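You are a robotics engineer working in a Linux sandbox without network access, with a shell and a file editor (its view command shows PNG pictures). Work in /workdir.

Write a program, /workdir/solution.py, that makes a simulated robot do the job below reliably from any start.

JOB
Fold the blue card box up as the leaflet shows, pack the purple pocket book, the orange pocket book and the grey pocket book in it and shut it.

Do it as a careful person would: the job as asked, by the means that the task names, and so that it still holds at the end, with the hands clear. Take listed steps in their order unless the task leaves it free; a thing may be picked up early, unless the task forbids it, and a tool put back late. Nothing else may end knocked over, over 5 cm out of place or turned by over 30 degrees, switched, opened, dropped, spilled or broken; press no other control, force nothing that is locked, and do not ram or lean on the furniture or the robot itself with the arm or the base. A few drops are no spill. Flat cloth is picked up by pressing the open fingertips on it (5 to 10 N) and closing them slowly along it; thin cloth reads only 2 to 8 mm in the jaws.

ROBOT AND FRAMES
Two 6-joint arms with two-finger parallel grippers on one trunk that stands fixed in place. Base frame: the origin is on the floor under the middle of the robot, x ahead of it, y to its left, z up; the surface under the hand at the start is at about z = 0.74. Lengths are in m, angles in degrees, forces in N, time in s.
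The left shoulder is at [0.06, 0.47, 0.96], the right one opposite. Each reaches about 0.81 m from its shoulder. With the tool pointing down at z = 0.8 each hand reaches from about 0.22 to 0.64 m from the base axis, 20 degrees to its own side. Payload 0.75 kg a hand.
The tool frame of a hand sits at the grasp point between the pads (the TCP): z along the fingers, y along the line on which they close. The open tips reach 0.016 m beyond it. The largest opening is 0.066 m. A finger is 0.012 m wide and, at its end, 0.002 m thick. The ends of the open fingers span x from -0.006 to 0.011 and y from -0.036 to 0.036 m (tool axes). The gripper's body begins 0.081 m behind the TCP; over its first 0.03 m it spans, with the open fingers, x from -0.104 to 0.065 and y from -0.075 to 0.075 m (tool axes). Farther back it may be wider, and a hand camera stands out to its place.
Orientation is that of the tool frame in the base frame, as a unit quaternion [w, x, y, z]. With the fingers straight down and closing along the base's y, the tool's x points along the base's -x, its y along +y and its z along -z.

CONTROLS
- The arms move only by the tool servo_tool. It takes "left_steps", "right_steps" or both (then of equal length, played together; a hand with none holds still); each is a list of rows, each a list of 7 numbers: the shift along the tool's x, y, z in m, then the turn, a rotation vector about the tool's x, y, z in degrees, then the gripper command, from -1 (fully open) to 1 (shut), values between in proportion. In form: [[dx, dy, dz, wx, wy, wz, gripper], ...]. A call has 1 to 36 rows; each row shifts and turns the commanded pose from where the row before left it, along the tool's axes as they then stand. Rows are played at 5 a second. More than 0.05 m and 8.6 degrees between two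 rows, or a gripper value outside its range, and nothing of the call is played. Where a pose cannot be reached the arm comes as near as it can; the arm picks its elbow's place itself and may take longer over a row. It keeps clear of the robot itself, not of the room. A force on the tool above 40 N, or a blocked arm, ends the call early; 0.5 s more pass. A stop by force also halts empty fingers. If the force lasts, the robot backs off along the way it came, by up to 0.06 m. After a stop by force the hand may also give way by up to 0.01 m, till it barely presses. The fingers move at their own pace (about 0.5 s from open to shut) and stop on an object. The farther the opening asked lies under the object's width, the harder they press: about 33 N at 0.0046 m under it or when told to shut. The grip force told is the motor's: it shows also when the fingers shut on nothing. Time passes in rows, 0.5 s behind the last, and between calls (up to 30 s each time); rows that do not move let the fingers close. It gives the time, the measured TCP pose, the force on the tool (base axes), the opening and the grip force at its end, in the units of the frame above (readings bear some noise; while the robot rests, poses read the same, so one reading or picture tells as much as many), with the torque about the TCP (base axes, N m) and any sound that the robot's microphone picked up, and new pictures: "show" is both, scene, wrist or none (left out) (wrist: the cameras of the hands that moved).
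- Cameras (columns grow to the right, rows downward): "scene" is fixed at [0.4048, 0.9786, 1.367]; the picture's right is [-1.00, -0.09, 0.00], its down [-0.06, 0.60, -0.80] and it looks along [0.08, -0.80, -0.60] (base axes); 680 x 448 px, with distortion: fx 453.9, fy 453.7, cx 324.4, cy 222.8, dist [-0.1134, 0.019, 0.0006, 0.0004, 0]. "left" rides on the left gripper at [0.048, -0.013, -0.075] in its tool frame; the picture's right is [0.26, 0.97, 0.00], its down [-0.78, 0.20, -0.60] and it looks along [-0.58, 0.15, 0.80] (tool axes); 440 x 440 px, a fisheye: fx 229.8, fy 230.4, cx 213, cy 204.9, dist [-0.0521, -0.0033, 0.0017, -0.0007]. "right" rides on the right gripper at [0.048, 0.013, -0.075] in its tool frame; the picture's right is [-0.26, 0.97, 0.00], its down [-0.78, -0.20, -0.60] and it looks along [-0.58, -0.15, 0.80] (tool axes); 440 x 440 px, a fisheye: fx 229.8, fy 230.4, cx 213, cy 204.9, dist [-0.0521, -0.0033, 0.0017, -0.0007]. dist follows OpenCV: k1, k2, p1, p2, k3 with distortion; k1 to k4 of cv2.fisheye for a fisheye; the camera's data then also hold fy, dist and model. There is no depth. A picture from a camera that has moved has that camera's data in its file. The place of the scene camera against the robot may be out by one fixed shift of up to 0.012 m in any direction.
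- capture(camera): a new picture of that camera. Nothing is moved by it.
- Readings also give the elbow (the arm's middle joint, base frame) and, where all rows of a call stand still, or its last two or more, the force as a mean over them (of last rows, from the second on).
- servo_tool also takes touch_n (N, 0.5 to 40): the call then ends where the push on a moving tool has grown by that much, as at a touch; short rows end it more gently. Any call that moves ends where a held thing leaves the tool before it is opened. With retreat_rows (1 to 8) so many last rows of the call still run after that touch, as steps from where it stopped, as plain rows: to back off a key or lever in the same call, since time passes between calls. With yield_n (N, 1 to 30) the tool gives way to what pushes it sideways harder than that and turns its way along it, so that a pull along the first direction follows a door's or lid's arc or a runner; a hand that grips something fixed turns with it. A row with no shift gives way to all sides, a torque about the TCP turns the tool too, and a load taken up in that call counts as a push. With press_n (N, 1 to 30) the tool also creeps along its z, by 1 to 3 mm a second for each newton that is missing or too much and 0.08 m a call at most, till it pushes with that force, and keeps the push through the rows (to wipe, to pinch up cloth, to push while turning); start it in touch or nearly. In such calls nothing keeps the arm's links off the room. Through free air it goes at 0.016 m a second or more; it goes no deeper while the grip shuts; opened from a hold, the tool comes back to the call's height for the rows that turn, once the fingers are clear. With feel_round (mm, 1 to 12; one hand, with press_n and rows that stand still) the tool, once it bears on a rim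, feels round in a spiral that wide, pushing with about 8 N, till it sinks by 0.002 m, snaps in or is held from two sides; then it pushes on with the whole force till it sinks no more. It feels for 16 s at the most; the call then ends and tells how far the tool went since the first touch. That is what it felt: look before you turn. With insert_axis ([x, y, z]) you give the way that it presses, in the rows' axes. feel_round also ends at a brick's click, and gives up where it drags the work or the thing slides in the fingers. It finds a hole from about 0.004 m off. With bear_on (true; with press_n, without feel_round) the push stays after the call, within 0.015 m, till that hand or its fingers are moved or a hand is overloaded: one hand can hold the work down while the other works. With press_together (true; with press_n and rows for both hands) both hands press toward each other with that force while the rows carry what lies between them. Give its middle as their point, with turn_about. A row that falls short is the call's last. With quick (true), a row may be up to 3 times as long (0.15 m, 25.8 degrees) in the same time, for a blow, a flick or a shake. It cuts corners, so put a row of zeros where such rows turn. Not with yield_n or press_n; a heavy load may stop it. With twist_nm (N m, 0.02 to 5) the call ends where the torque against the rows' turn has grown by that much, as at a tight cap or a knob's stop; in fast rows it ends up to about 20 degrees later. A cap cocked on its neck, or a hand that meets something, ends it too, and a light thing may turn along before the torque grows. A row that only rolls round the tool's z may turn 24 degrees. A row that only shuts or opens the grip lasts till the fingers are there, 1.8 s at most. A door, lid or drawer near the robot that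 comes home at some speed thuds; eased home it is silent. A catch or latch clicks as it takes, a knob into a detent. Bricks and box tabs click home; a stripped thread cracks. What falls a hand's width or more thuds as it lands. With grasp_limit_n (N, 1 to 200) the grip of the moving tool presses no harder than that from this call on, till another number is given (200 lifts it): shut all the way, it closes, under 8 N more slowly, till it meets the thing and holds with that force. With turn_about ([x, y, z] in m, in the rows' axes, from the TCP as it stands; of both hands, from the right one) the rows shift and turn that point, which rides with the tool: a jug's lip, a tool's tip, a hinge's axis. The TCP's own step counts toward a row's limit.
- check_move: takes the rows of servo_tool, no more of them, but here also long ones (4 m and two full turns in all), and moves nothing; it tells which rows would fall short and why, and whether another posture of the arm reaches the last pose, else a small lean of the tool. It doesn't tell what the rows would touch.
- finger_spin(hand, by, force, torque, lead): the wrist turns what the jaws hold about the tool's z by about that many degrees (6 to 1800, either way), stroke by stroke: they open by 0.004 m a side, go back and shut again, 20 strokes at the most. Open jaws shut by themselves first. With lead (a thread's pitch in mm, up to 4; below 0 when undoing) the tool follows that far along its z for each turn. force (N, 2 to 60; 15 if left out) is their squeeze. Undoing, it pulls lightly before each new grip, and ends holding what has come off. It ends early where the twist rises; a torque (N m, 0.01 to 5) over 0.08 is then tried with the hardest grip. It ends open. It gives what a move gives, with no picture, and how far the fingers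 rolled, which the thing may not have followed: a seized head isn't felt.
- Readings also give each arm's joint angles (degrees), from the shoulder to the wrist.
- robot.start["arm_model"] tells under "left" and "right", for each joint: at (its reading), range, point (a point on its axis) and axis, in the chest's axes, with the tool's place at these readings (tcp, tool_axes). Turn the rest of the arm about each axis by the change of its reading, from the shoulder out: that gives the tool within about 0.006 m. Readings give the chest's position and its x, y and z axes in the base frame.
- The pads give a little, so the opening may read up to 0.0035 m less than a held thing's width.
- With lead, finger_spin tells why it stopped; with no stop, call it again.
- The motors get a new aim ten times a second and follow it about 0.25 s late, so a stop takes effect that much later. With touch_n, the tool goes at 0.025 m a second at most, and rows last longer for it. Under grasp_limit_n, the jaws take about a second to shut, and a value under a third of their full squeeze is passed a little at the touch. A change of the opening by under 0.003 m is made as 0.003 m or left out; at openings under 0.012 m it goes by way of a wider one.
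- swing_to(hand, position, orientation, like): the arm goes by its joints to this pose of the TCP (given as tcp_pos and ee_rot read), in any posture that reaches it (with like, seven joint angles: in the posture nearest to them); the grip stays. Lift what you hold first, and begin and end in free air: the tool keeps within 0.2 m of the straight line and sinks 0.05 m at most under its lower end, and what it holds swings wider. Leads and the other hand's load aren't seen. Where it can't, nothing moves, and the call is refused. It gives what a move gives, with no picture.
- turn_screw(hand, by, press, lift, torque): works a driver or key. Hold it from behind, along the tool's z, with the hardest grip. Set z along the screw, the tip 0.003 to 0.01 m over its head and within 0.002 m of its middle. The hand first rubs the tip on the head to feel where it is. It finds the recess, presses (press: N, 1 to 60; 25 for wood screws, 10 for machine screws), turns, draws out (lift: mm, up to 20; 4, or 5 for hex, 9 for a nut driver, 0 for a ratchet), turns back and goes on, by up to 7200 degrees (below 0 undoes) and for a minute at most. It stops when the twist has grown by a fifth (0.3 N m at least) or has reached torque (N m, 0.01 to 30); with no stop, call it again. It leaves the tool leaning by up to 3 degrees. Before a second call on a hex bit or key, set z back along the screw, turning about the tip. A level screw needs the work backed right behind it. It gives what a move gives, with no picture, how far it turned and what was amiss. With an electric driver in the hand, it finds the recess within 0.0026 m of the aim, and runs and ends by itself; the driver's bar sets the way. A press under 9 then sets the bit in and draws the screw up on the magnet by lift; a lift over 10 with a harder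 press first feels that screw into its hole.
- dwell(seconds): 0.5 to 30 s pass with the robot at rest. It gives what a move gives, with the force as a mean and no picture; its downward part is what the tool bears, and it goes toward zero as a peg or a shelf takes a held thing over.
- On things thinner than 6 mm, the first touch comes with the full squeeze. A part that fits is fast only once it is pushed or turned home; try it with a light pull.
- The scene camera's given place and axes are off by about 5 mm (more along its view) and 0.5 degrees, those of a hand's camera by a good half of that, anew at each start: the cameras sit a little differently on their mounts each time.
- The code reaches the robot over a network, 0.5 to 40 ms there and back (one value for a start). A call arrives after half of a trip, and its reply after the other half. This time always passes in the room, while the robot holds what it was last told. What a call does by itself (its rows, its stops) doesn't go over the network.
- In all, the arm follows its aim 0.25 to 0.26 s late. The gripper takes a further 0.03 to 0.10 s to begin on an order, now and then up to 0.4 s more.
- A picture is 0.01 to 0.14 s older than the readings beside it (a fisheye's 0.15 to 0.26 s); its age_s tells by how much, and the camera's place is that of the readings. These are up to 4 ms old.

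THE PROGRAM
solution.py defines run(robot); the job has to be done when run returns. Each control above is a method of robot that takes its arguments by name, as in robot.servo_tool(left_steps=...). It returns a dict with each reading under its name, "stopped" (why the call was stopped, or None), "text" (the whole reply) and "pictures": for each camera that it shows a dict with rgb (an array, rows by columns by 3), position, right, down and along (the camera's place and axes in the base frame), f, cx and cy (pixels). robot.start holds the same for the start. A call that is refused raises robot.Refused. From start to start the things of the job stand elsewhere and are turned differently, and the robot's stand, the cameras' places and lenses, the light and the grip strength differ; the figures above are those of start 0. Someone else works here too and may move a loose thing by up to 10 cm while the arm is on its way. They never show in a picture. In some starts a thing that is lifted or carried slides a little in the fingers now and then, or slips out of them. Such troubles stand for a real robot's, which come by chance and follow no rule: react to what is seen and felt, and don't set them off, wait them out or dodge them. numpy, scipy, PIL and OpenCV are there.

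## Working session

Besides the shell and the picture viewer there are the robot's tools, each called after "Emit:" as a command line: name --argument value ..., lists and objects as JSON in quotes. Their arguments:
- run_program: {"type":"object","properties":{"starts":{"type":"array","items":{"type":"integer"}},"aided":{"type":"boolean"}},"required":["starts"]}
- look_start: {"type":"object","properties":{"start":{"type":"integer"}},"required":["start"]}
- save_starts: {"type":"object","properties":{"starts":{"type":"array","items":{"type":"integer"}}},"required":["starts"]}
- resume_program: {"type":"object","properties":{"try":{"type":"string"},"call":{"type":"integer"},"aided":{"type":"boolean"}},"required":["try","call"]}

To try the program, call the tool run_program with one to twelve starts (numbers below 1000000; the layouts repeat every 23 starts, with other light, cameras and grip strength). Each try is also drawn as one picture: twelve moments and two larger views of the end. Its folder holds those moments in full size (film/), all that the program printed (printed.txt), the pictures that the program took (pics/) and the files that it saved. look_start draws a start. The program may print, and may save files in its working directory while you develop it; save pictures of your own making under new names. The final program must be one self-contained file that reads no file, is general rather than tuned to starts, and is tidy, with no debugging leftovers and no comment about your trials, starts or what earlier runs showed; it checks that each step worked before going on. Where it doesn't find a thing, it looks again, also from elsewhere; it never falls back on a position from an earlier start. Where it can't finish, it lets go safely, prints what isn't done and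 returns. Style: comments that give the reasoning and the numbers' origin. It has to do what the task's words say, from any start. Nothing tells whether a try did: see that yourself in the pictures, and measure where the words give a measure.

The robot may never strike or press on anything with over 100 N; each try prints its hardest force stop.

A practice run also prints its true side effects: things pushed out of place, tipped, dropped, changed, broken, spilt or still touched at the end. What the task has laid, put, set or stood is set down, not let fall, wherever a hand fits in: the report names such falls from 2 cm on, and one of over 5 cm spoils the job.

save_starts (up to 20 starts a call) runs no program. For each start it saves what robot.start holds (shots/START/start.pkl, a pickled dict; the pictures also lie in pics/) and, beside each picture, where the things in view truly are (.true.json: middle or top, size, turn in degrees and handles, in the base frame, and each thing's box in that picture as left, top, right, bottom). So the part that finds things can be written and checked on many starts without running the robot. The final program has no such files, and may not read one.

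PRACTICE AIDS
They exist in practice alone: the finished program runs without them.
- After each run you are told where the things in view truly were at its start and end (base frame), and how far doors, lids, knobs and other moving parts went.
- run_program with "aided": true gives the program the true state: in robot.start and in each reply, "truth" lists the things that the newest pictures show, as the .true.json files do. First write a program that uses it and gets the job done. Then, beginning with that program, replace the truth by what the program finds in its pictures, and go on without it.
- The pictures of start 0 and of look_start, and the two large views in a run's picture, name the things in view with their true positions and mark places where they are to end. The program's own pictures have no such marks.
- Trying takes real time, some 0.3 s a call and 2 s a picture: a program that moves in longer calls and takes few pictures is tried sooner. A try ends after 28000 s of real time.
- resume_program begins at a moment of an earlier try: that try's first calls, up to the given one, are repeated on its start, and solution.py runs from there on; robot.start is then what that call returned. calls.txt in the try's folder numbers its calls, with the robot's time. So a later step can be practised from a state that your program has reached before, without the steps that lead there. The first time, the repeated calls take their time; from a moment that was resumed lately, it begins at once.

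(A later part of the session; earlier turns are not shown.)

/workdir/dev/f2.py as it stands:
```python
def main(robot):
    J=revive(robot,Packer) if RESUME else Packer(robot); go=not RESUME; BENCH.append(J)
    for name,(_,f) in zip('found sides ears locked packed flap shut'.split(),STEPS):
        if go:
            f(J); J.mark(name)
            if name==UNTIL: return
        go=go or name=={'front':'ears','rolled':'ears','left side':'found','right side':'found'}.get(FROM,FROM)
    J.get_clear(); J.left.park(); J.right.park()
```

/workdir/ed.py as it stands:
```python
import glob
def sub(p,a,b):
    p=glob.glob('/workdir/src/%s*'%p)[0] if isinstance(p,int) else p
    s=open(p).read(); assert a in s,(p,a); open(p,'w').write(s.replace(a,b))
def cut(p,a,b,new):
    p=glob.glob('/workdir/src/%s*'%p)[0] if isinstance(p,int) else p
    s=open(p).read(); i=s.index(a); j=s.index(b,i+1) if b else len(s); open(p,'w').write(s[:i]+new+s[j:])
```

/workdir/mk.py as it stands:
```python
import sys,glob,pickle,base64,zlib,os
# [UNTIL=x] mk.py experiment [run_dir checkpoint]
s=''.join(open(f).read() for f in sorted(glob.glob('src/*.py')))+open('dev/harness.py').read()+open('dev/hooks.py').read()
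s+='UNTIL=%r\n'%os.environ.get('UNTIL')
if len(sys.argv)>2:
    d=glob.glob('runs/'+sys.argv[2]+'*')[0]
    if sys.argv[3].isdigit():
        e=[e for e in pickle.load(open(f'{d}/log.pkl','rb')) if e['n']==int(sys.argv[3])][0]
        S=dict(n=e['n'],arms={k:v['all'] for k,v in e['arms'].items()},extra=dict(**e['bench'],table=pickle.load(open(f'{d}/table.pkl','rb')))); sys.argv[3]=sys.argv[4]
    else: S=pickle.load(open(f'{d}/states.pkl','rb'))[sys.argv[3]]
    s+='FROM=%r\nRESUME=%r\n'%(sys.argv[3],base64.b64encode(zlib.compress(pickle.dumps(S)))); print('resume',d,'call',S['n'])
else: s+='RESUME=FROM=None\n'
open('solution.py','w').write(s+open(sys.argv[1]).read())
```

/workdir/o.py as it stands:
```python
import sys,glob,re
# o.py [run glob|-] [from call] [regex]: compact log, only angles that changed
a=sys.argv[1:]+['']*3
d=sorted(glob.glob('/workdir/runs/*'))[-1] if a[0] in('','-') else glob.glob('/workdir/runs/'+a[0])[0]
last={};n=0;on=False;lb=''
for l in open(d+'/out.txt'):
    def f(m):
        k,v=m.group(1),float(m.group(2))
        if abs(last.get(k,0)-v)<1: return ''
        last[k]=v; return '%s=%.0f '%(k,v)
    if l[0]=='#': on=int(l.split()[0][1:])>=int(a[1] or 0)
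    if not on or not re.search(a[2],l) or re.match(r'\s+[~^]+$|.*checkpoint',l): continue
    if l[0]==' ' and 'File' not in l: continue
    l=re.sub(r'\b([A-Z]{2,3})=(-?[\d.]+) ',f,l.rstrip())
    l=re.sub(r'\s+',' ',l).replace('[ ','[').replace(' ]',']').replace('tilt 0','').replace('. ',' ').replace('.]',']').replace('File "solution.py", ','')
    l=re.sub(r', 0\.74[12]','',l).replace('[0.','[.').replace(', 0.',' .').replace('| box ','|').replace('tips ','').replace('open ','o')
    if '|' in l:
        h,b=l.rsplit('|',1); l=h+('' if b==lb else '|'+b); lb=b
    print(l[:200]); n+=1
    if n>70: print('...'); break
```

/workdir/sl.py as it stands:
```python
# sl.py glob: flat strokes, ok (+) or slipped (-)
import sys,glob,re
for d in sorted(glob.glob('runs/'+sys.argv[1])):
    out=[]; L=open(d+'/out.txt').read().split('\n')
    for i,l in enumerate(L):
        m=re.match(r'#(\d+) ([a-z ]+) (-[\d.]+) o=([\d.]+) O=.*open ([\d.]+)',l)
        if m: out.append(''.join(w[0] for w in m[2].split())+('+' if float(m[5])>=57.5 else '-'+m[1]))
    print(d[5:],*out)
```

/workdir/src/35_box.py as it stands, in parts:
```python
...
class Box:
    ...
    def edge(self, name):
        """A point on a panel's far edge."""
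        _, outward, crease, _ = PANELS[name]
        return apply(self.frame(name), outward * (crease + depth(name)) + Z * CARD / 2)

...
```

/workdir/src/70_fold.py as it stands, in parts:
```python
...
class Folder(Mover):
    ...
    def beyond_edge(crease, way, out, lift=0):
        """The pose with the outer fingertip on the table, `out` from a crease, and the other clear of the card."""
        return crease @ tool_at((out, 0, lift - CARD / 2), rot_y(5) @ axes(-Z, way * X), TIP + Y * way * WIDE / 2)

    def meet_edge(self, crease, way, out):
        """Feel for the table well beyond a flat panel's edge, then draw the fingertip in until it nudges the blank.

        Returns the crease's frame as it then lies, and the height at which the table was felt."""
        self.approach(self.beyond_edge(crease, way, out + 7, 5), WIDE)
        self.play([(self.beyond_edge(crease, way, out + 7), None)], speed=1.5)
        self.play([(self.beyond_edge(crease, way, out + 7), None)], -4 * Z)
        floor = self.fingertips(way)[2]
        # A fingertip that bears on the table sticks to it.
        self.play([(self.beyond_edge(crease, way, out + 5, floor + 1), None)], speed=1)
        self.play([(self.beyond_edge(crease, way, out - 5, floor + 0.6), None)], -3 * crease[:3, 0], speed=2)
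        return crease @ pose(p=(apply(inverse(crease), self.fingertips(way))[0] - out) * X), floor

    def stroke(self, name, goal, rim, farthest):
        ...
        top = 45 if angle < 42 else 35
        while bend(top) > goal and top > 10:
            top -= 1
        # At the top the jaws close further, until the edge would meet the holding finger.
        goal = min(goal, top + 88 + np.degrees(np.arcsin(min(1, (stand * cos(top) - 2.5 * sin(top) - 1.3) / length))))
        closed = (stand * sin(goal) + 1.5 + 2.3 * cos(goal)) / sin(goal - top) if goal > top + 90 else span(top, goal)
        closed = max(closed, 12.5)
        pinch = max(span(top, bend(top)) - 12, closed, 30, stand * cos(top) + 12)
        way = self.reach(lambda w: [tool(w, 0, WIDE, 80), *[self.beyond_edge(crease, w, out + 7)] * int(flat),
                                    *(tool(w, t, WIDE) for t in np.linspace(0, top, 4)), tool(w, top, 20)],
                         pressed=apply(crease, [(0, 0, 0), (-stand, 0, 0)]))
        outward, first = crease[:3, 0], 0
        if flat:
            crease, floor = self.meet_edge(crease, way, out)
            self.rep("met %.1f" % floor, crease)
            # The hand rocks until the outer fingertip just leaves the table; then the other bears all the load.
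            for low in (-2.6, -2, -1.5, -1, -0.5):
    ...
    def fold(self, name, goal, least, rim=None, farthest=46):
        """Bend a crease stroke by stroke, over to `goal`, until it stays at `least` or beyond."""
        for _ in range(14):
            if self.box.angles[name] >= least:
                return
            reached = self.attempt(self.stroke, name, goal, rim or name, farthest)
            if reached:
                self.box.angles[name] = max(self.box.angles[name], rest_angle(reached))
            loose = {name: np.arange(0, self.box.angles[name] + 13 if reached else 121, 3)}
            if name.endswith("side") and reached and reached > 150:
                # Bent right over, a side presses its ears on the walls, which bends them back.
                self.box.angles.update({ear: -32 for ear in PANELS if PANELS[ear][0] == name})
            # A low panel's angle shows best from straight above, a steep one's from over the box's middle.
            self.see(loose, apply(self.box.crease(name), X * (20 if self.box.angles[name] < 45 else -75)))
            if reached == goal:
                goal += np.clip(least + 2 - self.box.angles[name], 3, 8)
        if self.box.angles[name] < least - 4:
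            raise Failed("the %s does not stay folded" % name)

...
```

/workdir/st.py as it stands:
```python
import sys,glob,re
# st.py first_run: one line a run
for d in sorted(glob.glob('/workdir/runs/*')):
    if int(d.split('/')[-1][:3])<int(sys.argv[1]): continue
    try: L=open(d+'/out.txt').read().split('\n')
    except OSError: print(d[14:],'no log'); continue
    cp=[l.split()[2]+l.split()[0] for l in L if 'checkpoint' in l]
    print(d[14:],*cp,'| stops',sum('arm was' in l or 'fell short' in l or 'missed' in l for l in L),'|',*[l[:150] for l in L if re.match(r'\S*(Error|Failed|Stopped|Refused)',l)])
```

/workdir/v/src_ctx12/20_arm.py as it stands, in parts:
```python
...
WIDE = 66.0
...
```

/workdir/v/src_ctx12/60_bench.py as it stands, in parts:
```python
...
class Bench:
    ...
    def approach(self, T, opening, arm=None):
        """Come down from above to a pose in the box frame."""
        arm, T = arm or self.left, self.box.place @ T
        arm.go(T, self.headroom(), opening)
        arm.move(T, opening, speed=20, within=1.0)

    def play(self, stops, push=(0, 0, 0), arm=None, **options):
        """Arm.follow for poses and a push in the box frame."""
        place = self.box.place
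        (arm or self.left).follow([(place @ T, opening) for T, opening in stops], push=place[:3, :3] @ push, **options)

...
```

```bash
cd /workdir && for s in 11 19 21 8; do python3 o.py 086_start$s 0 'met |o=' | head -14 | sed -E 's/\|.*//; s/ O=[0-9.]*//; s/ [LR][FB]E=[-0-9]*//g' | paste - - | sed -E 's/met ([-0-9.]*) (\[[^]]*\]) \[[^]]*\] o[0-9.]* [0-9.]* F \[[^]]*\]/met \1 \2/' | cut -c1-170; done
```

```text
#65 met -0.9 [-17.5 0.1 3.7] 	#70 left side -2 o=64.5 [-17.2 2.7 1.2] [34 3.2 20.2] o54.6 0.1 F [6 -1 18] 
#81 met 0.5 [-17.2 1.5 4.6] 	#88 left side -1 o=64.5 [-16.5 3.6 1.2] [34.1 4 20.2] o54.0 0.0 F [5 0 21] 
#101 met -0.6 [-17.5 1.8 3.8] 	#106 left side -2 o=65.7 [-18.4 2.8 1.3] [32.3 2.6 20.1] o54.0 0.0 F [5 4 19] 
#121 met 0.4 [-17.2 -0.3 5.5] 	#129 left side -0.5 o=64.5 [-15.5 2.8 1.2] [34.8 3 19.9] o53.7 0.1 F [6 5 22] 
#142 met -0.7 [-17.5 0.8 4.4] 	#147 left side -2 o=65.1 [-16.9 2 1.1] [33.9 2.1 20.3] o54.3 0.0 F [6 4 21] 
#160 met -0.8 [-17.5 0.7 4.3] 	#165 left side -2 o=64.8 [-16.3 1.9 1.4] [41.8 2.1 23.4] o62.1 7.4 F [9 5 25] LS=31 
#226 met 0.3 [48.3 -0.6 -0.9] LS=91 	#230 right side -2.6 o=63.0 [40.6 -3.1 22.7] [-15.7 -2.4 1.8] o60.0 7.4 F [8 4 24] RS=30 
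#63 met -0.2 [48.3 -0.2 1.3] 	#67 left side -2.6 o=58.5 [37.2 -0.4 19.5] [-12 -0.7 1.2] o52.5 0.0 F [13 -0 22] 
#131 met -0.6 [48 -0.8 -1.3] 	#137 left side -1.5 o=64.5 [31.8 -0.6 20.3] [-20.5 -0.6 1] o55.8 0.2 F [9 0 20] LS=6 
#225 met -0.8 [48.3 -1.2 -2.3] LS=93 	#231 right side -1.5 o=65.5 [31.7 -3.7 20.5] [-21.1 -3.4 0.9] o56.3 0.2 F [11 6 22] RS=5 
#245 met -1.1 [48.2 -1 -2.2] 	#250 right side -2 o=63.5 [35.3 -5 22] [-20.8 -4.3 1] o60.0 7.1 F [11 6 22] RS=36 
#425 met -0.5 [53.2 0.4 -0.9] RS=92 	#431 wall top -1.5 o=64.5 [43.6 -0.2 21.1] [-9.7 -0.5 1] o57.0 0.1 F [9 -6 26] 
#441 met -0.6 [53.2 -0.4 -0.7] 	#446 wall top -2 o=65.0 [47.4 -1.3 23.4] [-11 -1.1 1.1] o62.5 8.1 F [12 -9 27] WT=16 IW=15 
#459 met -0.5 [53.2 0.8 -0.4] WT=1 IW=-1 	#465 wall top -1.5 o=64.5 [41.1 -0.3 20.3] [-10 -0.4 1.2] o54.5 0.0 F [9 -5 22] 
#65 met -0.1 [-17.3 2.8 5.4] 	#71 right side -1.5 o=65.5 [-16.6 2.6 1.5] [33.5 2.4 20.1] o53.4 0.0 F [7 5 22] 
#85 met 0.0 [-16.9 1.1 6] 	#90 right side -2 o=64.4 [-15.1 1.7 1.6] [42.5 1.5 23.4] o61.6 7.5 F [11 9 27] RS=31 
#181 met -0.6 [48.3 1.2 -1.8] RS=91 	#186 left side -2 o=65.1 [26.9 -4.3 19.8] [-23.2 -4.4 1.3] o53.4 0.0 F [8 4 20] LS=4 
#199 met -0.7 [48.2 1.4 -1.2] 	#204 left side -2 o=64.4 [34.7 -4.9 22.6] [-21.6 -4 1.5] o60.1 7.2 F [8 7 18] LS=35 
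#386 met -0.1 [-12 -1.1 5] LS=92 	#392 wall top -1.5 o=64.4 [-19.7 2.7 1.5] [38.6 3.3 22.6] o62.0 7.0 F [13 -5 21] WT=15 IW=14 
#451 met -0.2 [-17.5 -0.6 4.9] WT=82 IW=2 	#455 front wall -2.6 o=64.4 [-23.1 3 1.7] [33.9 4 22.9] o60.8 7.5 F [10 -6 19] FW=29 WT=90 
#762 met 0.0 [-25.6 0.2 4.1] LS=90 WT=92 IW=88 	#768 left lid wing -1.5 o=65.1 [-24.2 0.3 1.1] [25.9 0.4 19.6] o53.4 0.1 F [8 5 24] LW=3 
#74 met 0.5 [-17.3 0.9 6.3] 	#81 right side -1 o=65.1 [-16.3 0.6 2.1] [35.5 0.6 21.3] o55.2 0.1 F [8 8 24] 
#98 met 0.6 [-17.3 1.1 6.2] 	#104 right side -1.5 o=65.3 [-17.1 0.4 1.9] [41.3 0 23.8] o62.4 7.9 F [8 10 27] RS=31 
#186 met 0.2 [48.3 2.8 1.7] RS=91 	#190 left side -2.6 o=55.2 [46.6 -5.4 21.4] [-4.9 -4.5 2] o55.0 0.1 F [8 9 19] 
#205 met 0.1 [48.3 1 -1.4] 	#210 left side -2 o=65.4 [39.6 -4.4 23.5] [-19.2 -3.1 1.7] o62.7 8.7 F [7 10 23] LS=31 
#450 met 0.3 [53.2 1.4 0.4] LS=92 	#455 wall top -2 o=63.5 [38.9 -0 21.4] [-14.2 -0.1 1.9] o56.6 0.0 F [14 5 24] 
#480 met 0.2 [53.2 1.1 -0.4] 	#485 wall top -2 o=64.5 [43.3 -0.5 23.6] [-15 -0.5 1.9] o62.2 9.2 F [14 8 27] WT=15 IW=15 
#565 met 0.3 [48.1 0.6 -0.1] WT=82 IW=2 	#571 front wall -1.5 o=64.0 [38.1 -0.4 23.1] [-18.7 -0.6 2] o60.6 8.2 F [14 6 28] FW=27 WT=92 
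```

```bash
cd /workdir && cat > /tmp/e.py <<'EOF'
from ed import *
sub(70,'''        self.approach(self.beyond_edge(crease, way, out + 7, 5), WIDE)
''','''        # The finger comes down wide, since a folded panel may stand on that edge.
        self.approach(self.beyond_edge(crease, way, out + 18, 6), WIDE)
        self.play([(self.beyond_edge(crease, way, out + 7, 4), None)], speed=4)
''')
sub(70,'self.beyond_edge(crease, w, out + 7)] * int(flat)','self.beyond_edge(crease, w, out + 18)] * int(flat)')
sub(70,'for _ in range(14):','for _ in range(24):')
EOF
PYTHONPATH=. python3 /tmp/e.py; python3 mk.py dev/f2.py 086_start21 937 flap
```

```text
resume runs/086_start21 call 937
```

Emit:
resume_program --try "086_start21" --call 937 --aided true

```text
start 21: the program ran to its end; ended at 1720 s after 54 calls; force stops 0; side effects: none; picture: runs/089_start21/film.png
truly, at the start (base frame, m): blue card box middle [0.499, 0.335, 0.741], turned 107.0 degrees; purple pocket book middle [0.458, -0.039, 0.748], turned 88.0 degrees; blue card box inside top [0.497, 0.335, 0.743], turned 107.0 degrees; orange pocket book middle [0.578, 0.107, 0.748], turned 177.0 degrees; grey pocket book middle [0.358, -0.144, 0.748], turned 144.0 degrees; blue card box back wall middle [0.414, 0.31, 0.741], turned to -0.0 degrees (shut 90.0, open 0.0); blue card box right back ear middle [0.377, 0.435, 0.741], turned to 0.0 degrees (shut 90.0, open 0.0); blue card box lid middle [0.335, 0.286, 0.741], turned to 0.0 degrees (shut 90.0, open 0.0); blue card box right side middle [0.461, 0.46, 0.741], turned to 0.0 degrees (shut 90.0, open 0.0); blue card box front wall middle [0.583, 0.361, 0.741], turned to -0.0 degrees (shut 90.0, open 0.0); blue card box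 right lid wing middle [0.297, 0.399, 0.741], turned to 0.0 degrees (shut 90.0, open 0.0); blue card box left back ear middle [0.452, 0.185, 0.741], turned to 0.0 degrees (shut 90.0, open 0.0); blue card box left side middle [0.536, 0.21, 0.741], turned to 0.0 degrees (shut 90.0, open 0.0); blue card box wall top middle [0.609, 0.369, 0.741], turned to -0.0 degrees (shut 90.0, open 0.0); blue card box right front ear middle [0.547, 0.486, 0.741], turned to -0.0 degrees (shut 90.0, open 0.0); blue card box left lid wing middle [0.367, 0.17, 0.741], turned to 0.0 degrees (shut 90.0, open 0.0)
truly, at the end (base frame, m): blue card box inside top [0.328, 0.192, 0.743], turned -76.0 degrees; blue card box left lid wing middle [0.306, 0.292, 0.771], turned to 88.8 degrees (shut 90.0, open 0.0); blue card box left side middle [0.301, 0.294, 0.766], turned to 90.5 degrees (shut 90.0, open 0.0); blue card box lid middle [0.333, 0.193, 0.789], turned to 93.1 degrees (shut 90.0, open 0.0); blue card box wall top middle [0.267, 0.177, 0.789], turned to 93.9 degrees (shut 90.0, open 0.0); blue card box back wall middle [0.39, 0.207, 0.766], turned to 87.4 degrees (shut 90.0, open 0.0); blue card box lid flap middle [0.275, 0.179, 0.769], turned to 86.5 degrees (shut 90.0, open 0.0); blue card box inner wall middle [0.271, 0.177, 0.765], turned to 85.2 degrees (shut 90.0, open 0.0); blue card box front wall middle [0.264, 0.176, 0.766], turned to 89.4 degrees (shut 90.0, open 0.0); iron type frame middle [0.546, -0.305, 0.75], turned -97.0 degrees
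truly, parts that move: blue card box back wall turns from 90 (shut) to 0 (open) degrees: -0 at the start, -0 to 90.5 on the way, 87.4 at the end; blue card box right back ear turns from 90 (shut) to 0 (open) degrees: 0 at the start, 0 to 90 on the way, 89.5 at the end; blue card box lid turns from 90 (shut) to 0 (open) degrees: 0 at the start, 0 to 93.1 on the way, 93.1 at the end; blue card box right side turns from 90 (shut) to 0 (open) degrees: 0 at the start, 0 to 91 on the way, 90.9 at the end; blue card box front wall turns from 90 (shut) to 0 (open) degrees: -0 at the start, -0 to 90.5 on the way, 89.4 at the end; blue card box right lid wing turns from 90 (shut) to 0 (open) degrees: 0 at the start, 0 to 94 on the way, 92.2 at the end; blue card box left back ear turns from 90 (shut) to 0 (open) degrees: 0 at the start, 0 to 89.4 on the way, 89.4 at the end; blue card box left side turns from 90 (shut) to 0 (open) degrees: 0 at the start, 0 to 90.5 on the way, 90.5 at the end
```

```bash
cd /workdir && python3 o.py - 0 | cut -c1-130
```

```text
#949 hold [87.2 -62.3 52.6] [87.2 -62.3 52.6] o0.0 19.9 F [3 -1 19] LS=90 RS=91 LBE=88 RBE=87 FW=90 WT=92 IW=87 RW=94 |[.325 .19] 
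#955 grip [77.2 225.7 24.4] [77.2 228 24.4] o2.3 26.0 F [6 6 -1] FL=88 LW=91 |[.328 .19] -77 
#957 lift [69.2 119 175.5] [69.3 120.9 176.2] o2.0 26.3 F [5 5 -2] FW=90 WT=94 IW=85 BW=57 LID=11 FL=42 |[.327 .192 .743] -76 tilt
#961 behind [72.8 160.4 60.2] [72.9 225.9 60.6] o65.5 0.0 F [1 1 1] BW=26 FL=59 |[.327 .192] -76 
#963 push [74.5 -66.8 117.4] [74.2 -0.9 117.9] o65.9 0.8 F [0 2 4] RBE=90 BW=90 LID=42 
#965 over [73.2 -49.1 131.8] [73.6 -2.5 116.1] o49.1 0.0 F [-4 -3 2] LID=44 
#966 tuck 147 [72.9 -57.4 109.4] [73 -12.4 104.6] o45.2 0.1 F [6 3 -0] LID=54 FL=65 
#967 tuck 149 [73.5 -53.1 100.4] [73.3 -10.7 103.2] o42.5 0.6 F [4 1 0] BW=88 LID=58 FL=79 
#968 tuck 151 [73.7 -46.6 92.1] [73.4 -7.8 101] o39.8 1.0 F [-2 -2 5] BW=83 LID=66 FL=94 
#969 tuck 152 -1.6 [73.9 -44 86.6] [73.6 -10.9 99.3] o35.5 1.4 F [-1 -3 5] LID=67 FL=106 
#970 tuck 154 -1.0 [73.9 -44.7 80.4] [73.8 -15.7 95.7] o32.8 1.4 F [1 -4 4] BW=84 LID=70 FL=110 LW=90 RW=93 
#971 tuck 156 -1.1 [73.7 -44.5 76.4] [73.5 -16 92.7] o32.8 1.6 F [0 -4 5] LID=71 FL=114 
#972 tuck 160 -1.7 [73.9 -46.1 68.6] [73.6 -18.6 86.5] o32.8 1.3 F [0 -3 4] LID=72 
#973 tuck 162 -2.8 [73.7 -46.8 64.6] [73.5 -19.8 83.3] o32.8 1.1 F [1 -2 3] LID=74 
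#974 tuck 164 -3.0 [73.6 -47.9 61.6] [73.4 -21 80.9] o33.1 2.0 F [1 -2 4] BW=85 LID=75 FL=112 
#975 tuck 167 -0.7 [72.4 -54.1 59.3] [72.6 -24 73.1] o33.1 3.0 F [-2 -6 0] LID=80 FL=100 
#976 tuck 170 2.1 [73 -55.9 59.5] [73.3 -20.3 69.8] o37.1 1.8 F [-1 -5 -0] LID=81 FL=94 
#978 free [71.8 -66.8 68.4] [71.4 -18.8 68.7] o48.0 0.9 F [-5 -1 2] BW=87 |[.327 .191] -76 
#981 home [70.5 -71.1 51.1] [70.7 -23.1 51.2] o48.0 0.2 F [1 2 4] BW=88 LID=92 FL=87 |[.326 .191] -76 
#984 up [74.5 -72.7 199.9] [74.5 -24.7 200] o48.0 0.0 F [1 1 -4] 
#990 see 0.98 94 err [-0.6 -0.5] 0.3 lbe-2 rbe-2 wt-4 iw+5 bw-2 rw+2 LBE=89 
```

```bash
cd /workdir && python3 mk.py dev/f2.py
```

```text
(no output)
```

Emit:
run_program --starts '[24,27,31,33,35,45]' --aided true

```text
start 24: the program ran to its end; ended at 1354 s after 791 calls; force stops 0; side effects: none; picture: runs/090_start24/film.png
truly, at the start (base frame, m): blue card box middle [0.404, 0.332, 0.741], turned -99.0 degrees; purple pocket book middle [0.639, 0.091, 0.748], turned -102.0 degrees; blue card box inside top [0.406, 0.332, 0.743], turned -99.0 degrees; orange pocket book middle [0.553, -0.004, 0.748], turned 118.0 degrees; grey pocket book middle [0.328, -0.136, 0.748], turned 23.0 degrees; letter i block middle [0.315, -0.02, 0.752], turned -81.0 degrees; blue card box front wall middle [0.317, 0.346, 0.741], turned to -0.0 degrees (shut 90.0, open 0.0); blue card box wall top middle [0.29, 0.351, 0.741], turned to -0.0 degrees (shut 90.0, open 0.0); blue card box inner wall middle [0.263, 0.355, 0.741], turned to -0.0 degrees (shut 90.0, open 0.0); blue card box back wall middle [0.491, 0.318, 0.741], turned to -0.0 degrees (shut 90.0, open 0.0); blue card box left side middle [0.425, 0.461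, 0.741], turned to 0.0 degrees (shut 90.0, open 0.0); blue card box right side middle [0.383, 0.203, 0.741], turned to 0.0 degrees (shut 90.0, open 0.0); blue card box left front ear middle [0.336, 0.475, 0.741], turned to -0.0 degrees (shut 90.0, open 0.0); blue card box right front ear middle [0.295, 0.218, 0.741], turned to -0.0 degrees (shut 90.0, open 0.0); blue card box left back ear middle [0.511, 0.447, 0.741], turned to 0.0 degrees (shut 90.0, open 0.0); blue card box right back ear middle [0.47, 0.19, 0.741], turned to 0.0 degrees (shut 90.0, open 0.0)
truly, at the end (base frame, m): blue card box middle [0.532, 0.353, 0.742], turned -65.0 degrees; purple pocket book middle [0.639, 0.091, 0.748], turned -102.0 degrees; blue card box inside top [0.534, 0.354, 0.743], turned -65.0 degrees; orange pocket book middle [0.553, -0.004, 0.748], turned 118.0 degrees; grey pocket book middle [0.328, -0.136, 0.748], turned 23.0 degrees; blue card box inner wall middle [0.46, 0.318, 0.802], turned to 74.0 degrees (shut 90.0, open 0.0); blue card box front wall middle [0.461, 0.319, 0.76], turned to 51.8 degrees (shut 90.0, open 0.0); blue card box right front ear middle [0.51, 0.256, 0.767], turned to 88.1 degrees (shut 90.0, open 0.0); blue card box left front ear middle [0.443, 0.396, 0.766], turned to 87.6 degrees (shut 90.0, open 0.0); blue card box right side middle [0.579, 0.256, 0.766], turned to 87.8 degrees (shut 90.0, open 0.0); blue card box right back ear middle [0.623, 0.307, 0.766], turned to 87.1 degrees (shut 90.0, open 0.0); blue card box left side middle [0.487, 0.449, 0.766], turned to 89.4 degrees (shut 90.0, open 0.0); blue card box left back ear middle [0.554, 0.452, 0.766], turned to 87.6 degrees (shut 90.0, open 0.0); blue card box back wall middle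 [0.612, 0.391, 0.742], turned to -0.0 degrees (shut 90.0, open 0.0); blue card box lid middle [0.687, 0.427, 0.742], turned to 0.0 degrees (shut 90.0, open 0.0); blue card box right lid wing middle [0.741, 0.32, 0.742], turned to 0.7 degrees (shut 90.0, open 0.0)
truly, parts that move: blue card box front wall turns from 90 (shut) to 0 (open) degrees: -0 at the start, -0.1 to 91.5 on the way, 51.8 at the end; blue card box wall top turns from 90 (shut) to 0 (open) degrees: -0 at the start, -0.2 to 20.8 on the way, 8.4 at the end; blue card box inner wall turns from 90 (shut) to 0 (open) degrees: -0 at the start, -0.2 to 140.7 on the way, 74 at the end; blue card box back wall turns from 90 (shut) to 0 (open) degrees: -0 at the start, -0.7 to 1.6 on the way, -0 at the end; blue card box left side turns from 90 (shut) to 0 (open) degrees: 0 at the start, 0 to 157.2 on the way, 89.4 at the end; blue card box right side turns from 90 (shut) to 0 (open) degrees: 0 at the start, 0 to 158.8 on the way, 87.8 at the end; blue card box left front ear turns from 90 (shut) to 0 (open) degrees: -0 at the start, -66.6 to 150.1 on the way, 87.6 at the end; blue card box right front ear turns from 90 (shut) to 0 (open) degrees: -0 at the start, -72 to 151 on the way, 88.1 at the end
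EXC

start 27: the program ran to its end; ended at 1552 s after 909 calls; force stops 3, the hardest at 54 N; side effects: none; picture: runs/090_start27/film.png
truly, at the start (base frame, m): blue card box middle [0.367, 0.157, 0.741], turned -74.0 degrees; purple pocket book middle [0.413, -0.101, 0.748], turned 72.0 degrees; blue card box inside top [0.369, 0.157, 0.743], turned -74.0 degrees; orange pocket book middle [0.335, -0.221, 0.748], turned 152.0 degrees; grey pocket book middle [0.337, -0.456, 0.748], turned 105.0 degrees; letter i block middle [0.245, -0.217, 0.752], turned -88.0 degrees; blue card box front wall middle [0.283, 0.132, 0.741], turned to -0.0 degrees (shut 90.0, open 0.0); blue card box wall top middle [0.256, 0.124, 0.741], turned to -0.0 degrees (shut 90.0, open 0.0); blue card box right side middle [0.404, 0.031, 0.741], turned to 0.0 degrees (shut 90.0, open 0.0); blue card box right front ear middle [0.318, 0.006, 0.741], turned to -0.0 degrees (shut 90.0, open 0.0); blue card box inner wall middle [0.231, 0.117, 0.741], turned to -0.0 degrees (shut 90.0, open 0.0); letter r block middle [0.466, -0.393, 0.752], turned -95.0 degrees; blue card box back wall middle [0.452, 0.182, 0.741], turned to -0.0 degrees (shut 90.0, open 0.0); blue card box right back ear middle [0.488, 0.056, 0.741], turned to 0.0 degrees (shut 90.0, open 0.0); blue card box left side middle [0.33, 0.282, 0.741], turned to 0.0 degrees (shut 90.0, open 0.0); blue card box left front ear middle [0.244, 0.257, 0.741], turned to -0.0 degrees (shut 90.0, open 0.0)
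truly, at the end (base frame, m): blue card box middle [0.438, 0.141, 0.742], turned -112.0 degrees; purple pocket book middle [0.413, -0.151, 0.748], turned 87.0 degrees; blue card box inside top [0.44, 0.141, 0.743], turned -112.0 degrees; orange pocket book middle [0.335, -0.221, 0.748], turned 152.0 degrees; grey pocket book middle [0.337, -0.456, 0.748], turned 105.0 degrees; blue card box inner wall middle [0.368, 0.169, 0.803], turned to 1.4 degrees (shut 90.0, open 0.0); blue card box wall top middle [0.353, 0.175, 0.782], turned to 76.4 degrees (shut 90.0, open 0.0); blue card box right back ear middle [0.463, 0.038, 0.771], turned to 87.6 degrees (shut 90.0, open 0.0); blue card box right front ear middle [0.349, 0.086, 0.772], turned to 87.0 degrees (shut 90.0, open 0.0); blue card box left back ear middle [0.525, 0.191, 0.765], turned to 87.4 degrees (shut 90.0, open 0.0); blue card box front wall middle [0.365, 0.171, 0.76], turned to 51.3 degrees (shut 90.0, open 0.0); blue card box right side middle [0.396, 0.037, 0.765], turned to 75.5 degrees (shut 90.0, open 0.0); blue card box left front ear middle [0.41, 0.235, 0.765], turned to 88.6 degrees (shut 90.0, open 0.0); blue card box left side middle [0.477, 0.239, 0.766], turned to 91.9 degrees (shut 90.0, open 0.0); blue card box back wall middle [0.52, 0.108, 0.742], turned to 0.0 degrees (shut 90.0, open 0.0); blue card box lid middle [0.597, 0.078, 0.742], turned to -0.0 degrees (shut 90.0, open 0.0)
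truly, parts that move: blue card box front wall turns from 90 (shut) to 0 (open) degrees: -0 at the start, -0.1 to 90.1 on the way, 51.3 at the end; blue card box wall top turns from 90 (shut) to 0 (open) degrees: -0 at the start, -0 to 139.5 on the way, 76.4 at the end; blue card box right side turns from 90 (shut) to 0 (open) degrees: 0 at the start, 0 to 157.9 on the way, 75.5 at the end; blue card box right front ear turns from 90 (shut) to 0 (open) degrees: -0 at the start, -68.9 to 149.2 on the way, 87 at the end; blue card box inner wall turns from 90 (shut) to 0 (open) degrees: -0 at the start, -0.9 to 14.6 on the way, 1.4 at the end; blue card box back wall turns from 90 (shut) to 0 (open) degrees: -0 at the start, -0.7 to 1.3 on the way, 0 at the end; blue card box right back ear turns from 90 (shut) to 0 (open) degrees: 0 at the start, -68.8 to 151.2 on the way, 87.6 at the end; blue card box left side turns from 90 (shut) to 0 (open) degrees: 0 at the start, -0.1 to 157.8 on the way, 91.9 at the end
EXC

start 31: the program ran to its end; ended at 1992 s after 1173 calls; force stops 0; side effects: none; picture: runs/090_start31/film.png
truly, at the start (base frame, m): blue card box middle [0.47, 0.047, 0.741], turned 66.0 degrees; purple pocket book middle [0.59, -0.184, 0.748], turned 111.0 degrees; blue card box inside top [0.469, 0.047, 0.743], turned 66.0 degrees; orange pocket book middle [0.402, -0.191, 0.748], turned 105.0 degrees; grey pocket book middle [0.325, -0.317, 0.748], turned 49.0 degrees; letter i block middle [0.28, -0.232, 0.752], turned -81.0 degrees; blue card box left side middle [0.417, -0.073, 0.741], turned to 0.0 degrees (shut 90.0, open 0.0); blue card box left back ear middle [0.337, -0.036, 0.741], turned to 0.0 degrees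 (shut 90.0, open 0.0); blue card box left front ear middle [0.499, -0.109, 0.741], turned to -0.0 degrees (shut 90.0, open 0.0); blue card box lid middle [0.314, 0.117, 0.741], turned to -0.0 degrees (shut 90.0, open 0.0); blue card box lid flap middle [0.242, 0.149, 0.741], turned to 0.0 degrees (shut 90.0, open 0.0); blue card box left lid wing middle [0.262, 0.009, 0.741], turned to 0.0 degrees (shut 90.0, open 0.0); blue card box back wall middle [0.39, 0.083, 0.741], turned to -0.0 degrees (shut 90.0, open 0.0); letter r block middle [0.52, -0.383, 0.752], turned -89.0 degrees; blue card box right lid wing middle [0.36, 0.227, 0.741], turned to 0.0 degrees (shut 90.0, open 0.0); blue card box right back ear middle [0.443, 0.202, 0.741], turned to 0.0 degrees (shut 90.0, open 0.0)
truly, at the end (base frame, m): blue card box inside top [0.318, 0.069, 0.743], turned -65.0 degrees; letter i block middle [0.28, -0.232, 0.752], turned -81.0 degrees; letter r block middle [0.52, -0.383, 0.752], turned -89.0 degrees; blue card box left lid wing middle [0.277, 0.163, 0.769], turned to 89.2 degrees (shut 90.0, open 0.0); blue card box left side middle [0.271, 0.165, 0.766], turned to 90.3 degrees (shut 90.0, open 0.0); iron type frame middle [0.579, -0.533, 0.75], turned -90.0 degrees; star block middle [0.59, -0.383, 0.752], turned -88.0 degrees
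truly, parts that move: blue card box left side turns from 90 (shut) to 0 (open) degrees: 0 at the start, 0 to 158.7 on the way, 90.3 at the end; blue card box left back ear turns from 90 (shut) to 0 (open) degrees: 0 at the start, -70.2 to 152.3 on the way, 89.4 at the end; blue card box left front ear turns from 90 (shut) to 0 (open) degrees: -0 at the start, -70.2 to 151.1 on the way, 89.6 at the end; blue card box lid turns from 90 (shut) to 0 (open) degrees: -0 at the start, -0.1 to 95.1 on the way, 95.1 at the end; blue card box lid flap turns from 90 (shut) to 0 (open) degrees: 0 at the start, -0.1 to 105.5 on the way, 84.5 at the end; blue card box left lid wing turns from 90 (shut) to 0 (open) degrees: 0 at the start, 0 to 155 on the way, 89.2 at the end; blue card box back wall turns from 90 (shut) to 0 (open) degrees: -0 at the start, -0.8 to 90.5 on the way, 87.6 at the end; blue card box right lid wing turns from 90 (shut) to 0 (open) degrees: 0 at the start, 0 to 159.7 on the way, 92.9 at the end

start 33: the program ran to its end; ended at 1764 s after 997 calls; force stops 0; side effects: type was pushed out of place; picture: runs/090_start33/film.png
truly, at the start (base frame, m): blue card box middle [0.531, 0.305, 0.741], turned 73.0 degrees; purple pocket book middle [0.433, -0.047, 0.748], turned 16.0 degrees; blue card box inside top [0.529, 0.306, 0.743], turned 73.0 degrees; orange pocket book middle [0.427, -0.205, 0.748], turned 86.0 degrees; grey pocket book middle [0.473, 0.087, 0.748], turned 65.0 degrees; blue card box back wall middle [0.446, 0.331, 0.741], turned to -0.0 degrees (shut 90.0, open 0.0); letter i block middle [0.305, -0.087, 0.752], turned -81.0 degrees; blue card box lid middle [0.367, 0.356, 0.741], turned to -0.0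 degrees (shut 90.0, open 0.0); blue card box left back ear middle [0.408, 0.207, 0.741], turned to 0.0 degrees (shut 90.0, open 0.0); blue card box left lid wing middle [0.329, 0.242, 0.741], turned to 0.0 degrees (shut 90.0, open 0.0); blue card box right back ear middle [0.485, 0.456, 0.741], turned to 0.0 degrees (shut 90.0, open 0.0); blue card box left side middle [0.492, 0.181, 0.741], turned to 0.0 degrees (shut 90.0, open 0.0); blue card box lid flap middle [0.292, 0.379, 0.741], turned to 0.0 degrees (shut 90.0, open 0.0); blue card box right lid wing middle [0.4, 0.471, 0.741], turned to 0.0 degrees (shut 90.0, open 0.0); blue card box right side middle [0.569, 0.43, 0.741], turned to 0.0 degrees (shut 90.0, open 0.0); blue card box front wall middle [0.615, 0.279, 0.741], turned to -0.0 degrees (shut 90.0, open 0.0)
truly, at the end (base frame, m): blue card box inside top [0.336, 0.199, 0.743], turned -74.0 degrees; blue card box left lid wing middle [0.312, 0.298, 0.769], turned to 89.9 degrees (shut 90.0, open 0.0); blue card box left side middle [0.306, 0.301, 0.766], turned to 90.2 degrees (shut 90.0, open 0.0); blue card box lid middle [0.341, 0.2, 0.787], turned to 94.6 degrees (shut 90.0, open 0.0); blue card box wall top middle [0.276, 0.182, 0.789], turned to 93.9 degrees (shut 90.0, open 0.0); blue card box back wall middle [0.397, 0.216, 0.766], turned to 87.5 degrees (shut 90.0, open 0.0); blue card box lid flap middle [0.284, 0.184, 0.765], turned to 85.1 degrees (shut 90.0, open 0.0); blue card box inner wall middle [0.279, 0.183, 0.765], turned to 85.3 degrees (shut 90.0, open 0.0); blue card box front wall middle [0.272, 0.181, 0.766], turned to 89.4 degrees (shut 90.0, open 0.0); iron type frame middle [0.604, -0.388, 0.75], turned -90.0 degrees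; letter r block middle [0.545, -0.238, 0.752], turned -89.0 degrees
truly, parts that move: blue card box back wall turns from 90 (shut) to 0 (open) degrees: -0 at the start, -0.7 to 90.5 on the way, 87.5 at the end; blue card box lid turns from 90 (shut) to 0 (open) degrees: -0 at the start, -0.1 to 94.6 on the way, 94.6 at the end; blue card box left back ear turns from 90 (shut) to 0 (open) degrees: 0 at the start, -71.6 to 151.6 on the way, 89.4 at the end; blue card box left lid wing turns from 90 (shut) to 0 (open) degrees: 0 at the start, -0.1 to 156.5 on the way, 89.9 at the end; blue card box right back ear turns from 90 (shut) to 0 (open) degrees: 0 at the start, -70 to 152.7 on the way, 89.5 at the end; blue card box left side turns from 90 (shut) to 0 (open) degrees: 0 at the start, 0 to 158.8 on the way, 90.2 at the end; blue card box lid flap turns from 90 (shut) to 0 (open) degrees: 0 at the start, 0 to 107.4 on the way, 85.1 at the end; blue card box right lid wing turns from 90 (shut) to 0 (open) degrees: 0 at the start, 0 to 157.7 on the way, 91.6 at the end

start 35: the program ran to its end; ended at 1708 s after 1000 calls; force stops 0; side effects: none; picture: runs/090_start35/film.png
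truly, at the start (base frame, m): blue card box middle [0.349, 0.143, 0.741], turned -82.0 degrees; purple pocket book middle [0.408, -0.212, 0.748], turned 55.0 degrees; blue card box inside top [0.351, 0.144, 0.743], turned -82.0 degrees; orange pocket book middle [0.516, -0.07, 0.748], turned 139.0 degrees; grey pocket book middle [0.327, -0.466, 0.748], turned -54.0 degrees; letter i block middle [0.278, -0.211, 0.752], turned -85.0 degrees; letter r block middle [0.508, -0.376, 0.752], turned -93.0 degrees; star block middle [0.578, -0.38, 0.752], turned -92.0 degrees; blue card box right front ear middle [0.278, 0.002, 0.741], turned to -0.0 degrees (shut 90.0, open 0.0); blue card box front wall middle [0.261, 0.131, 0.741], turned to -0.0 degrees (shut 90.0, open 0.0); blue card box wall top middle [0.234, 0.128, 0.741], turned to -0.0 degrees (shut 90.0, open 0.0); blue card box right side middle [0.367, 0.014, 0.741], turned to 0.0 degrees (shut 90.0, open 0.0); blue card box inner wall middle [0.208, 0.124, 0.741], turned to -0.0 degrees (shut 90.0, open 0.0); letter x block middle [0.652, -0.314, 0.752], turned -91.0 degrees; blue card box right back ear middle [0.453, 0.026, 0.741], turned to 0.0 degrees (shut 90.0, open 0.0); letter i block middle [0.648, -0.384, 0.752], turned -92.0 degrees
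truly, at the end (base frame, m): blue card box inside top [0.341, 0.204, 0.743], turned -79.0 degrees; blue card box left lid wing middle [0.325, 0.305, 0.769], turned to 89.8 degrees (shut 90.0, open 0.0); blue card box left side middle [0.319, 0.308, 0.766], turned to 90.1 degrees (shut 90.0, open 0.0); blue card box lid middle [0.347, 0.205, 0.787], turned to 94.6 degrees (shut 90.0, open 0.0); blue card box wall top middle [0.28, 0.192, 0.789], turned to 94.6 degrees (shut 90.0, open 0.0); letter r block middle [0.508, -0.376, 0.752], turned -93.0 degrees; letter i block middle [0.278, -0.211, 0.752], turned -85.0 degrees; blue card box lid flap middle [0.288, 0.193, 0.765], turned to 85.0 degrees (shut 90.0, open 0.0); blue card box inner wall middle [0.284, 0.193, 0.765], turned to 84.5 degrees (shut 90.0, open 0.0); blue card box front wall middle [0.277, 0.191, 0.766], turned to 89.4 degrees (shut 90.0, open 0.0); blue card box back wall middle [0.404, 0.217, 0.766], turned to 87.5 degrees (shut 90.0, open 0.0); iron type frame middle [0.558, -0.529, 0.75], turned -94.0 degrees; star block middle [0.578, -0.38, 0.752], turned -92.0 degrees
truly, parts that move: blue card box right front ear turns from 90 (shut) to 0 (open) degrees: -0 at the start, -58.9 to 153.2 on the way, 89.6 at the end; blue card box front wall turns from 90 (shut) to 0 (open) degrees: -0 at the start, -0.1 to 91.1 on the way, 89.4 at the end; blue card box wall top turns from 90 (shut) to 0 (open) degrees: -0 at the start, -0.1 to 139 on the way, 94.6 at the end; blue card box right side turns from 90 (shut) to 0 (open) degrees: 0 at the start, 0 to 155 on the way, 90.8 at the end; blue card box inner wall turns from 90 (shut) to 0 (open) degrees: -0 at the start, -1.3 to 109.9 on the way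, 84.5 at the end; blue card box right back ear turns from 90 (shut) to 0 (open) degrees: 0 at the start, -58.8 to 153.5 on the way, 89.5 at the end; blue card box back wall turns from 90 (shut) to 0 (open) degrees: -0 at the start, -0.7 to 90.5 on the way, 87.5 at the end; blue card box left front ear turns from 90 (shut) to 0 (open) degrees: -0 at the start, -68.1 to 148.8 on the way, 89.6 at the end

start 45: the program ran to its end; ended at 1845 s after 1091 calls; force stops 0; side effects: none; picture: runs/090_start45/film.png
truly, at the start (base frame, m): blue card box middle [0.397, 0.185, 0.741], turned -86.0 degrees; purple pocket book middle [0.469, -0.091, 0.748], turned -103.0 degrees; blue card box inside top [0.398, 0.185, 0.743], turned -86.0 degrees; orange pocket book middle [0.344, -0.14, 0.748], turned 75.0 degrees; grey pocket book middle [0.592, -0.212, 0.748], turned -157.0 degrees; blue card box front wall middle [0.308, 0.179, 0.741], turned to -0.0 degrees (shut 90.0, open 0.0); blue card box wall top middle [0.281, 0.178, 0.741], turned to -0.0 degrees (shut 90.0, open 0.0); blue card box back wall middle [0.485, 0.191, 0.741], turned to -0.0 degrees (shut 90.0, open 0.0); letter i block middle [0.262, -0.199, 0.752], turned -87.0 degrees; blue card box inner wall middle [0.254, 0.176, 0.741], turned to -0.0 degrees (shut 90.0, open 0.0); blue card box right side middle [0.405, 0.055, 0.741], turned to 0.0 degrees (shut 90.0, open 0.0); blue card box right front ear middle [0.315, 0.049, 0.741], turned to -0.0 degrees (shut 90.0, open 0.0); blue card box left side middle [0.388, 0.315, 0.741], turned to 0.0 degrees (shut 90.0, open 0.0); blue card box left front ear middle [0.298, 0.31, 0.741], turned to -0.0 degrees (shut 90.0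, open 0.0); blue card box right back ear middle [0.492, 0.06, 0.741], turned to 0.0 degrees (shut 90.0, open 0.0); blue card box left back ear middle [0.476, 0.321, 0.741], turned to 0.0 degrees (shut 90.0, open 0.0)
truly, at the end (base frame, m): blue card box inside top [0.34, 0.195, 0.743], turned -76.0 degrees; blue card box left lid wing middle [0.318, 0.295, 0.77], turned to 89.9 degrees (shut 90.0, open 0.0); blue card box left side middle [0.313, 0.298, 0.766], turned to 90.4 degrees (shut 90.0, open 0.0); letter r block middle [0.485, -0.374, 0.752], turned -95.0 degrees; blue card box lid middle [0.345, 0.197, 0.788], turned to 94.1 degrees (shut 90.0, open 0.0); iron type frame middle [0.529, -0.529, 0.75], turned -96.0 degrees; blue card box wall top middle [0.279, 0.18, 0.789], turned to 94.8 degrees (shut 90.0, open 0.0); letter i block middle [0.262, -0.199, 0.752], turned -87.0 degrees; blue card box lid flap middle [0.287, 0.182, 0.767], turned to 85.6 degrees (shut 90.0, open 0.0); blue card box back wall middle [0.401, 0.211, 0.766], turned to 87.5 degrees (shut 90.0, open 0.0); blue card box inner wall middle [0.282, 0.181, 0.765], turned to 84.3 degrees (shut 90.0, open 0.0); blue card box front wall middle [0.275, 0.18, 0.766], turned to 89.4 degrees (shut 90.0, open 0.0); star block middle [0.554, -0.381, 0.752], turned -94.0 degrees; letter i block middle [0.624, -0.388, 0.752], turned -95.0 degrees
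truly, parts that move: blue card box front wall turns from 90 (shut) to 0 (open) degrees: -0 at the start, -0.1 to 90.3 on the way, 89.4 at the end; blue card box wall top turns from 90 (shut) to 0 (open) degrees: -0 at the start, -0 to 142.4 on the way, 94.8 at the end; blue card box back wall turns from 90 (shut) to 0 (open) degrees: -0 at the start, -0.6 to 90.5 on the way, 87.5 at the end; blue card box inner wall turns from 90 (shut) to 0 (open) degrees: -0 at the start, -1 to 109.9 on the way, 84.3 at the end; blue card box right side turns from 90 (shut) to 0 (open) degrees: 0 at the start, 0 to 158.3 on the way, 89.8 at the end; blue card box right front ear turns from 90 (shut) to 0 (open) degrees: -0 at the start, -69.9 to 152.3 on the way, 89.6 at the end; blue card box left side turns from 90 (shut) to 0 (open) degrees: 0 at the start, 0 to 157.8 on the way, 90.4 at the end; blue card box left front ear turns from 90 (shut) to 0 (open) degrees: -0 at the start, -68.7 to 151.2 on the way, 89.6 at the end
```

```bash
cd /workdir; python3 st.py 90; python3 sl.py '090*'
```

```text
090_start24 found#55 left#165 right#283 sides#283 ears#382 | stops 0 | <run_path>.Failed: the front wall does not stay up
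090_start27 found#55 left#330 right#436 sides#436 ears#540 front#736 rolled#770 front#770 rolled#812 front#812 rolled#854 front#854 rolled#909 | stops 3 | <run_path>.Failed: the front wall does not lock
090_start31 found#55 right#148 left#256 sides#256 ears#419 front#617 rolled#671 locked#685 packed#893 flap#1104 shut#1172 | stops 0 |
090_start33 found#54 right#142 left#240 sides#240 ears#319 front#467 rolled#519 locked#531 packed#697 flap#928 shut#996 | stops 0 |
090_start35 found#55 left#128 right#206 sides#206 ears#299 front#451 rolled#504 locked#542 packed#718 flap#919 shut#999 | stops 0 |
090_start45 found#54 left#133 right#235 sides#235 ears#338 front#537 rolled#591 locked#631 packed#806 flap#1007 shut#1090 | stops 0 |
090_start24 ls-70 ls-89 ls+ rs-180 rs-200 rs+ wt-407 wt-427 wt-445 wt-466 wt-484 wt-502 wt-521 wt-538 wt+ wt-573 wt+ fw+
090_start27 ls-68 ls+ rs+ wt+ wt+ wt+ fw+
090_start31 rs+ ls+ wt+ wt+ fw+ llw+ rlw+ lf-1061
090_start33 rs+ ls+ wt+ fw+ llw-725 llw-743 llw+ rlw+ lf-881 lf+
090_start35 ls-71 rs-140 rs+ wt+ fw+ llw+ rlw-790 rlw-813 rlw+ lf+
090_start45 ls-70 ls+ rs+ wt-364 wt+ fw+ llw+ rlw+ lf+
```

```bash
cd /workdir; python3 o.py 090_start24 382 'met |o=|top 4|closed|slide' | head -34 | sed -E 's/ O=[0-9.]*//; s/ [LR][FB]E=[-0-9]*//g' | cut -c1-140
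```

```text
#382 slide [437.48 318.42] -71
#401 met 0.8 [53.2 0.7 1] [-12.4 -0 7.2] o65.9 0.0 F [2 -5 1] LS=92 RS=92 |[.448 .32] -72 
#407 wall top -1.5 o=64.2 [42.5 -0.1 22.1] [-11.2 -0.8 2.1] o57.3 0.1 F [12 -6 24] |[.45 .32] -72 
#421 met 0.6 [53.2 1.2 -0.2] [-12.4 0.8 5.9] o65.9 0.1 F [3 -4 1] |[.458 .323] -72 
#427 wall top -1.5 o=65.0 [38.6 0.9 21.2] [-11.9 0.6 2.3] o53.9 0.0 F [11 -5 24] 
#439 met 0.5 [53.2 2 -0.4] [-12.4 1.7 5.9] o65.9 0.1 F [3 -4 2] |[.466 .325] -72 
#445 wall top -1.5 o=65.1 [38.7 1.3 20.6] [-11.9 1.1 2.1] o53.9 0.0 F [10 -3 23] 
#460 met 0.7 [53.2 1.6 1] [-12.4 1.3 7.1] o65.9 0.0 F [3 -4 2] |[.473 .328] -72 
#466 wall top -1.5 o=64.0 [41.8 1.2 22.5] [-11.5 0.6 2.2] o57.0 0.1 F [12 -7 27] |[.476 .328] -71 
#478 met 0.6 [53.2 2.6 -0.8] [-12.4 2.8 5.2] o65.9 0.8 F [6 -5 6] |[.479 .329] -71 
#484 wall top -1.5 o=65.3 [38.7 2.1 20.7] [-11.9 2 2.2] o53.9 0.0 F [11 -6 25] |[.48 .329] -71 
#496 met 0.7 [53.2 2.5 -0.5] [-12.4 2.3 5.7] o65.9 0.0 F [3 -5 2] |[.486 .331] -71 
#502 wall top -1.5 o=65.1 [39.2 1.6 20.9] [-11.6 1.7 2.2] o54.2 0.1 F [11 -6 26] 
#515 met 0.7 [53.2 1.5 -0] [-12.4 1.2 5.9] o65.8 0.0 F [3 -3 1] |[.493 .334] -71 
#521 wall top -1.5 o=64.6 [38.9 1.5 21.1] [-11.3 1.2 2.4] o53.6 0.2 F [12 -7 25] |[.493 .334] -70 
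#532 met 0.6 [53.2 1.4 0.3] [-12.4 1.1 6.3] o65.9 0.0 F [3 -5 2] |[.501 .336] -70 
#538 wall top -1.5 o=65.0 [38.1 1.1 21.1] [-12.6 0.8 2.2] o54.1 0.1 F [11 -6 23] |[.502 .337] -70 
#549 met 0.6 [53.2 2.4 0.3] [-12.4 2.3 6.4] o65.9 0.1 F [4 -4 2] |[.508 .34] -70 
#554 wall top -2 o=65.0 [46.1 2 24.3] [-12.5 1.8 1.9] o62.7 8.4 F [16 -8 28] WT=15 IW=16 |[.509 .34] -70 
#555 wall top top 45 d=12 [20.4 1.7 34.9] [-11.8 1.4 3.5] o45.0 0.1 F [8 -4 18] |[.508 .339] -70 
#567 met 0.6 [53.2 1.7 -0.7] [-12.4 1.3 5.4] o65.9 0.9 F [5 -5 2] |[.515 .341] -70 
#573 wall top -1.5 o=65.3 [38 1.6 20.6] [-12 1.3 2.2] o53.3 0.0 F [12 -7 26] IW=1 
#588 met 0.7 [53.2 0.8 -0.7] [-12.4 0.9 5.3] o65.9 0.1 F [8 -5 8] |[.519 .341] -70 
#594 wall top -1.5 o=65.6 [46.4 0.5 24.2] [-12.8 0.7 1.9] o63.2 9.2 F [15 -8 31] IW=16 |[.52 .341] -70 
#595 wall top top 45 d=12 [27.1 0.4 43.3] [-12.8 0.6 3.6] o56.3 7.7 F [11 -7 26] IW=49 
#608 wall top top 45 d=13 [14.1 -1.2 29.3] [-12.6 -1.6 3.1] o37.4 0.0 F [8 -5 22] WT=18 IW=84 |[.519 .341] -70 
#609 closed g=139 end=12.5 [-5.5 -1.2 10.7] [-13.2 -1.4 3] o10.9 0.1 F [14 -10 29] WT=12 IW=137 |[.52 .341] -70 
#627 closed g=143 end=22.4 [-18.3 0.7 15] [-35.4 0.5 2.8] o21.0 0.0 F [12 -8 26] WT=15 IW=140 |[.521 .341] -70 
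#646 met 0.6 [-17.5 -0.1 6.5] [48.1 -0.1 0.2] o65.9 0.5 F [6 -4 2] WT=7 IW=84 |[.536 .346] -70 
#652 front wall -1.5 o=65.3 [-20.2 0.7 2.4] [38.6 1 24] o62.7 8.5 F [18 -9 29] FW=25 WT=11 IW=91 |[.54 .346] -70 
#653 front wall top 45 d=17 [-19.5 0.9 3.5] [21.7 0.8 45.1] o58.6 9.2 F [14 -7 29] FW=54 |[.541 .346] -70 
#669 front wall top 45 d=5 [-5.8 1.7 5.2] [15.9 1.6 26] o30.1 23.3 F [13 -7 23] LS=91 FW=91 WT=18 IW=82 |[.546 .346] -70 
#684 front wall top 45 d=5 [-7.7 2.8 5] [13.9 2.7 26] o30.1 22.9 F [16 -7 26] RS=91 WT=20 IW=79 |[.552 .346] -69 
#692 slide [502.96 347.41] -69
```

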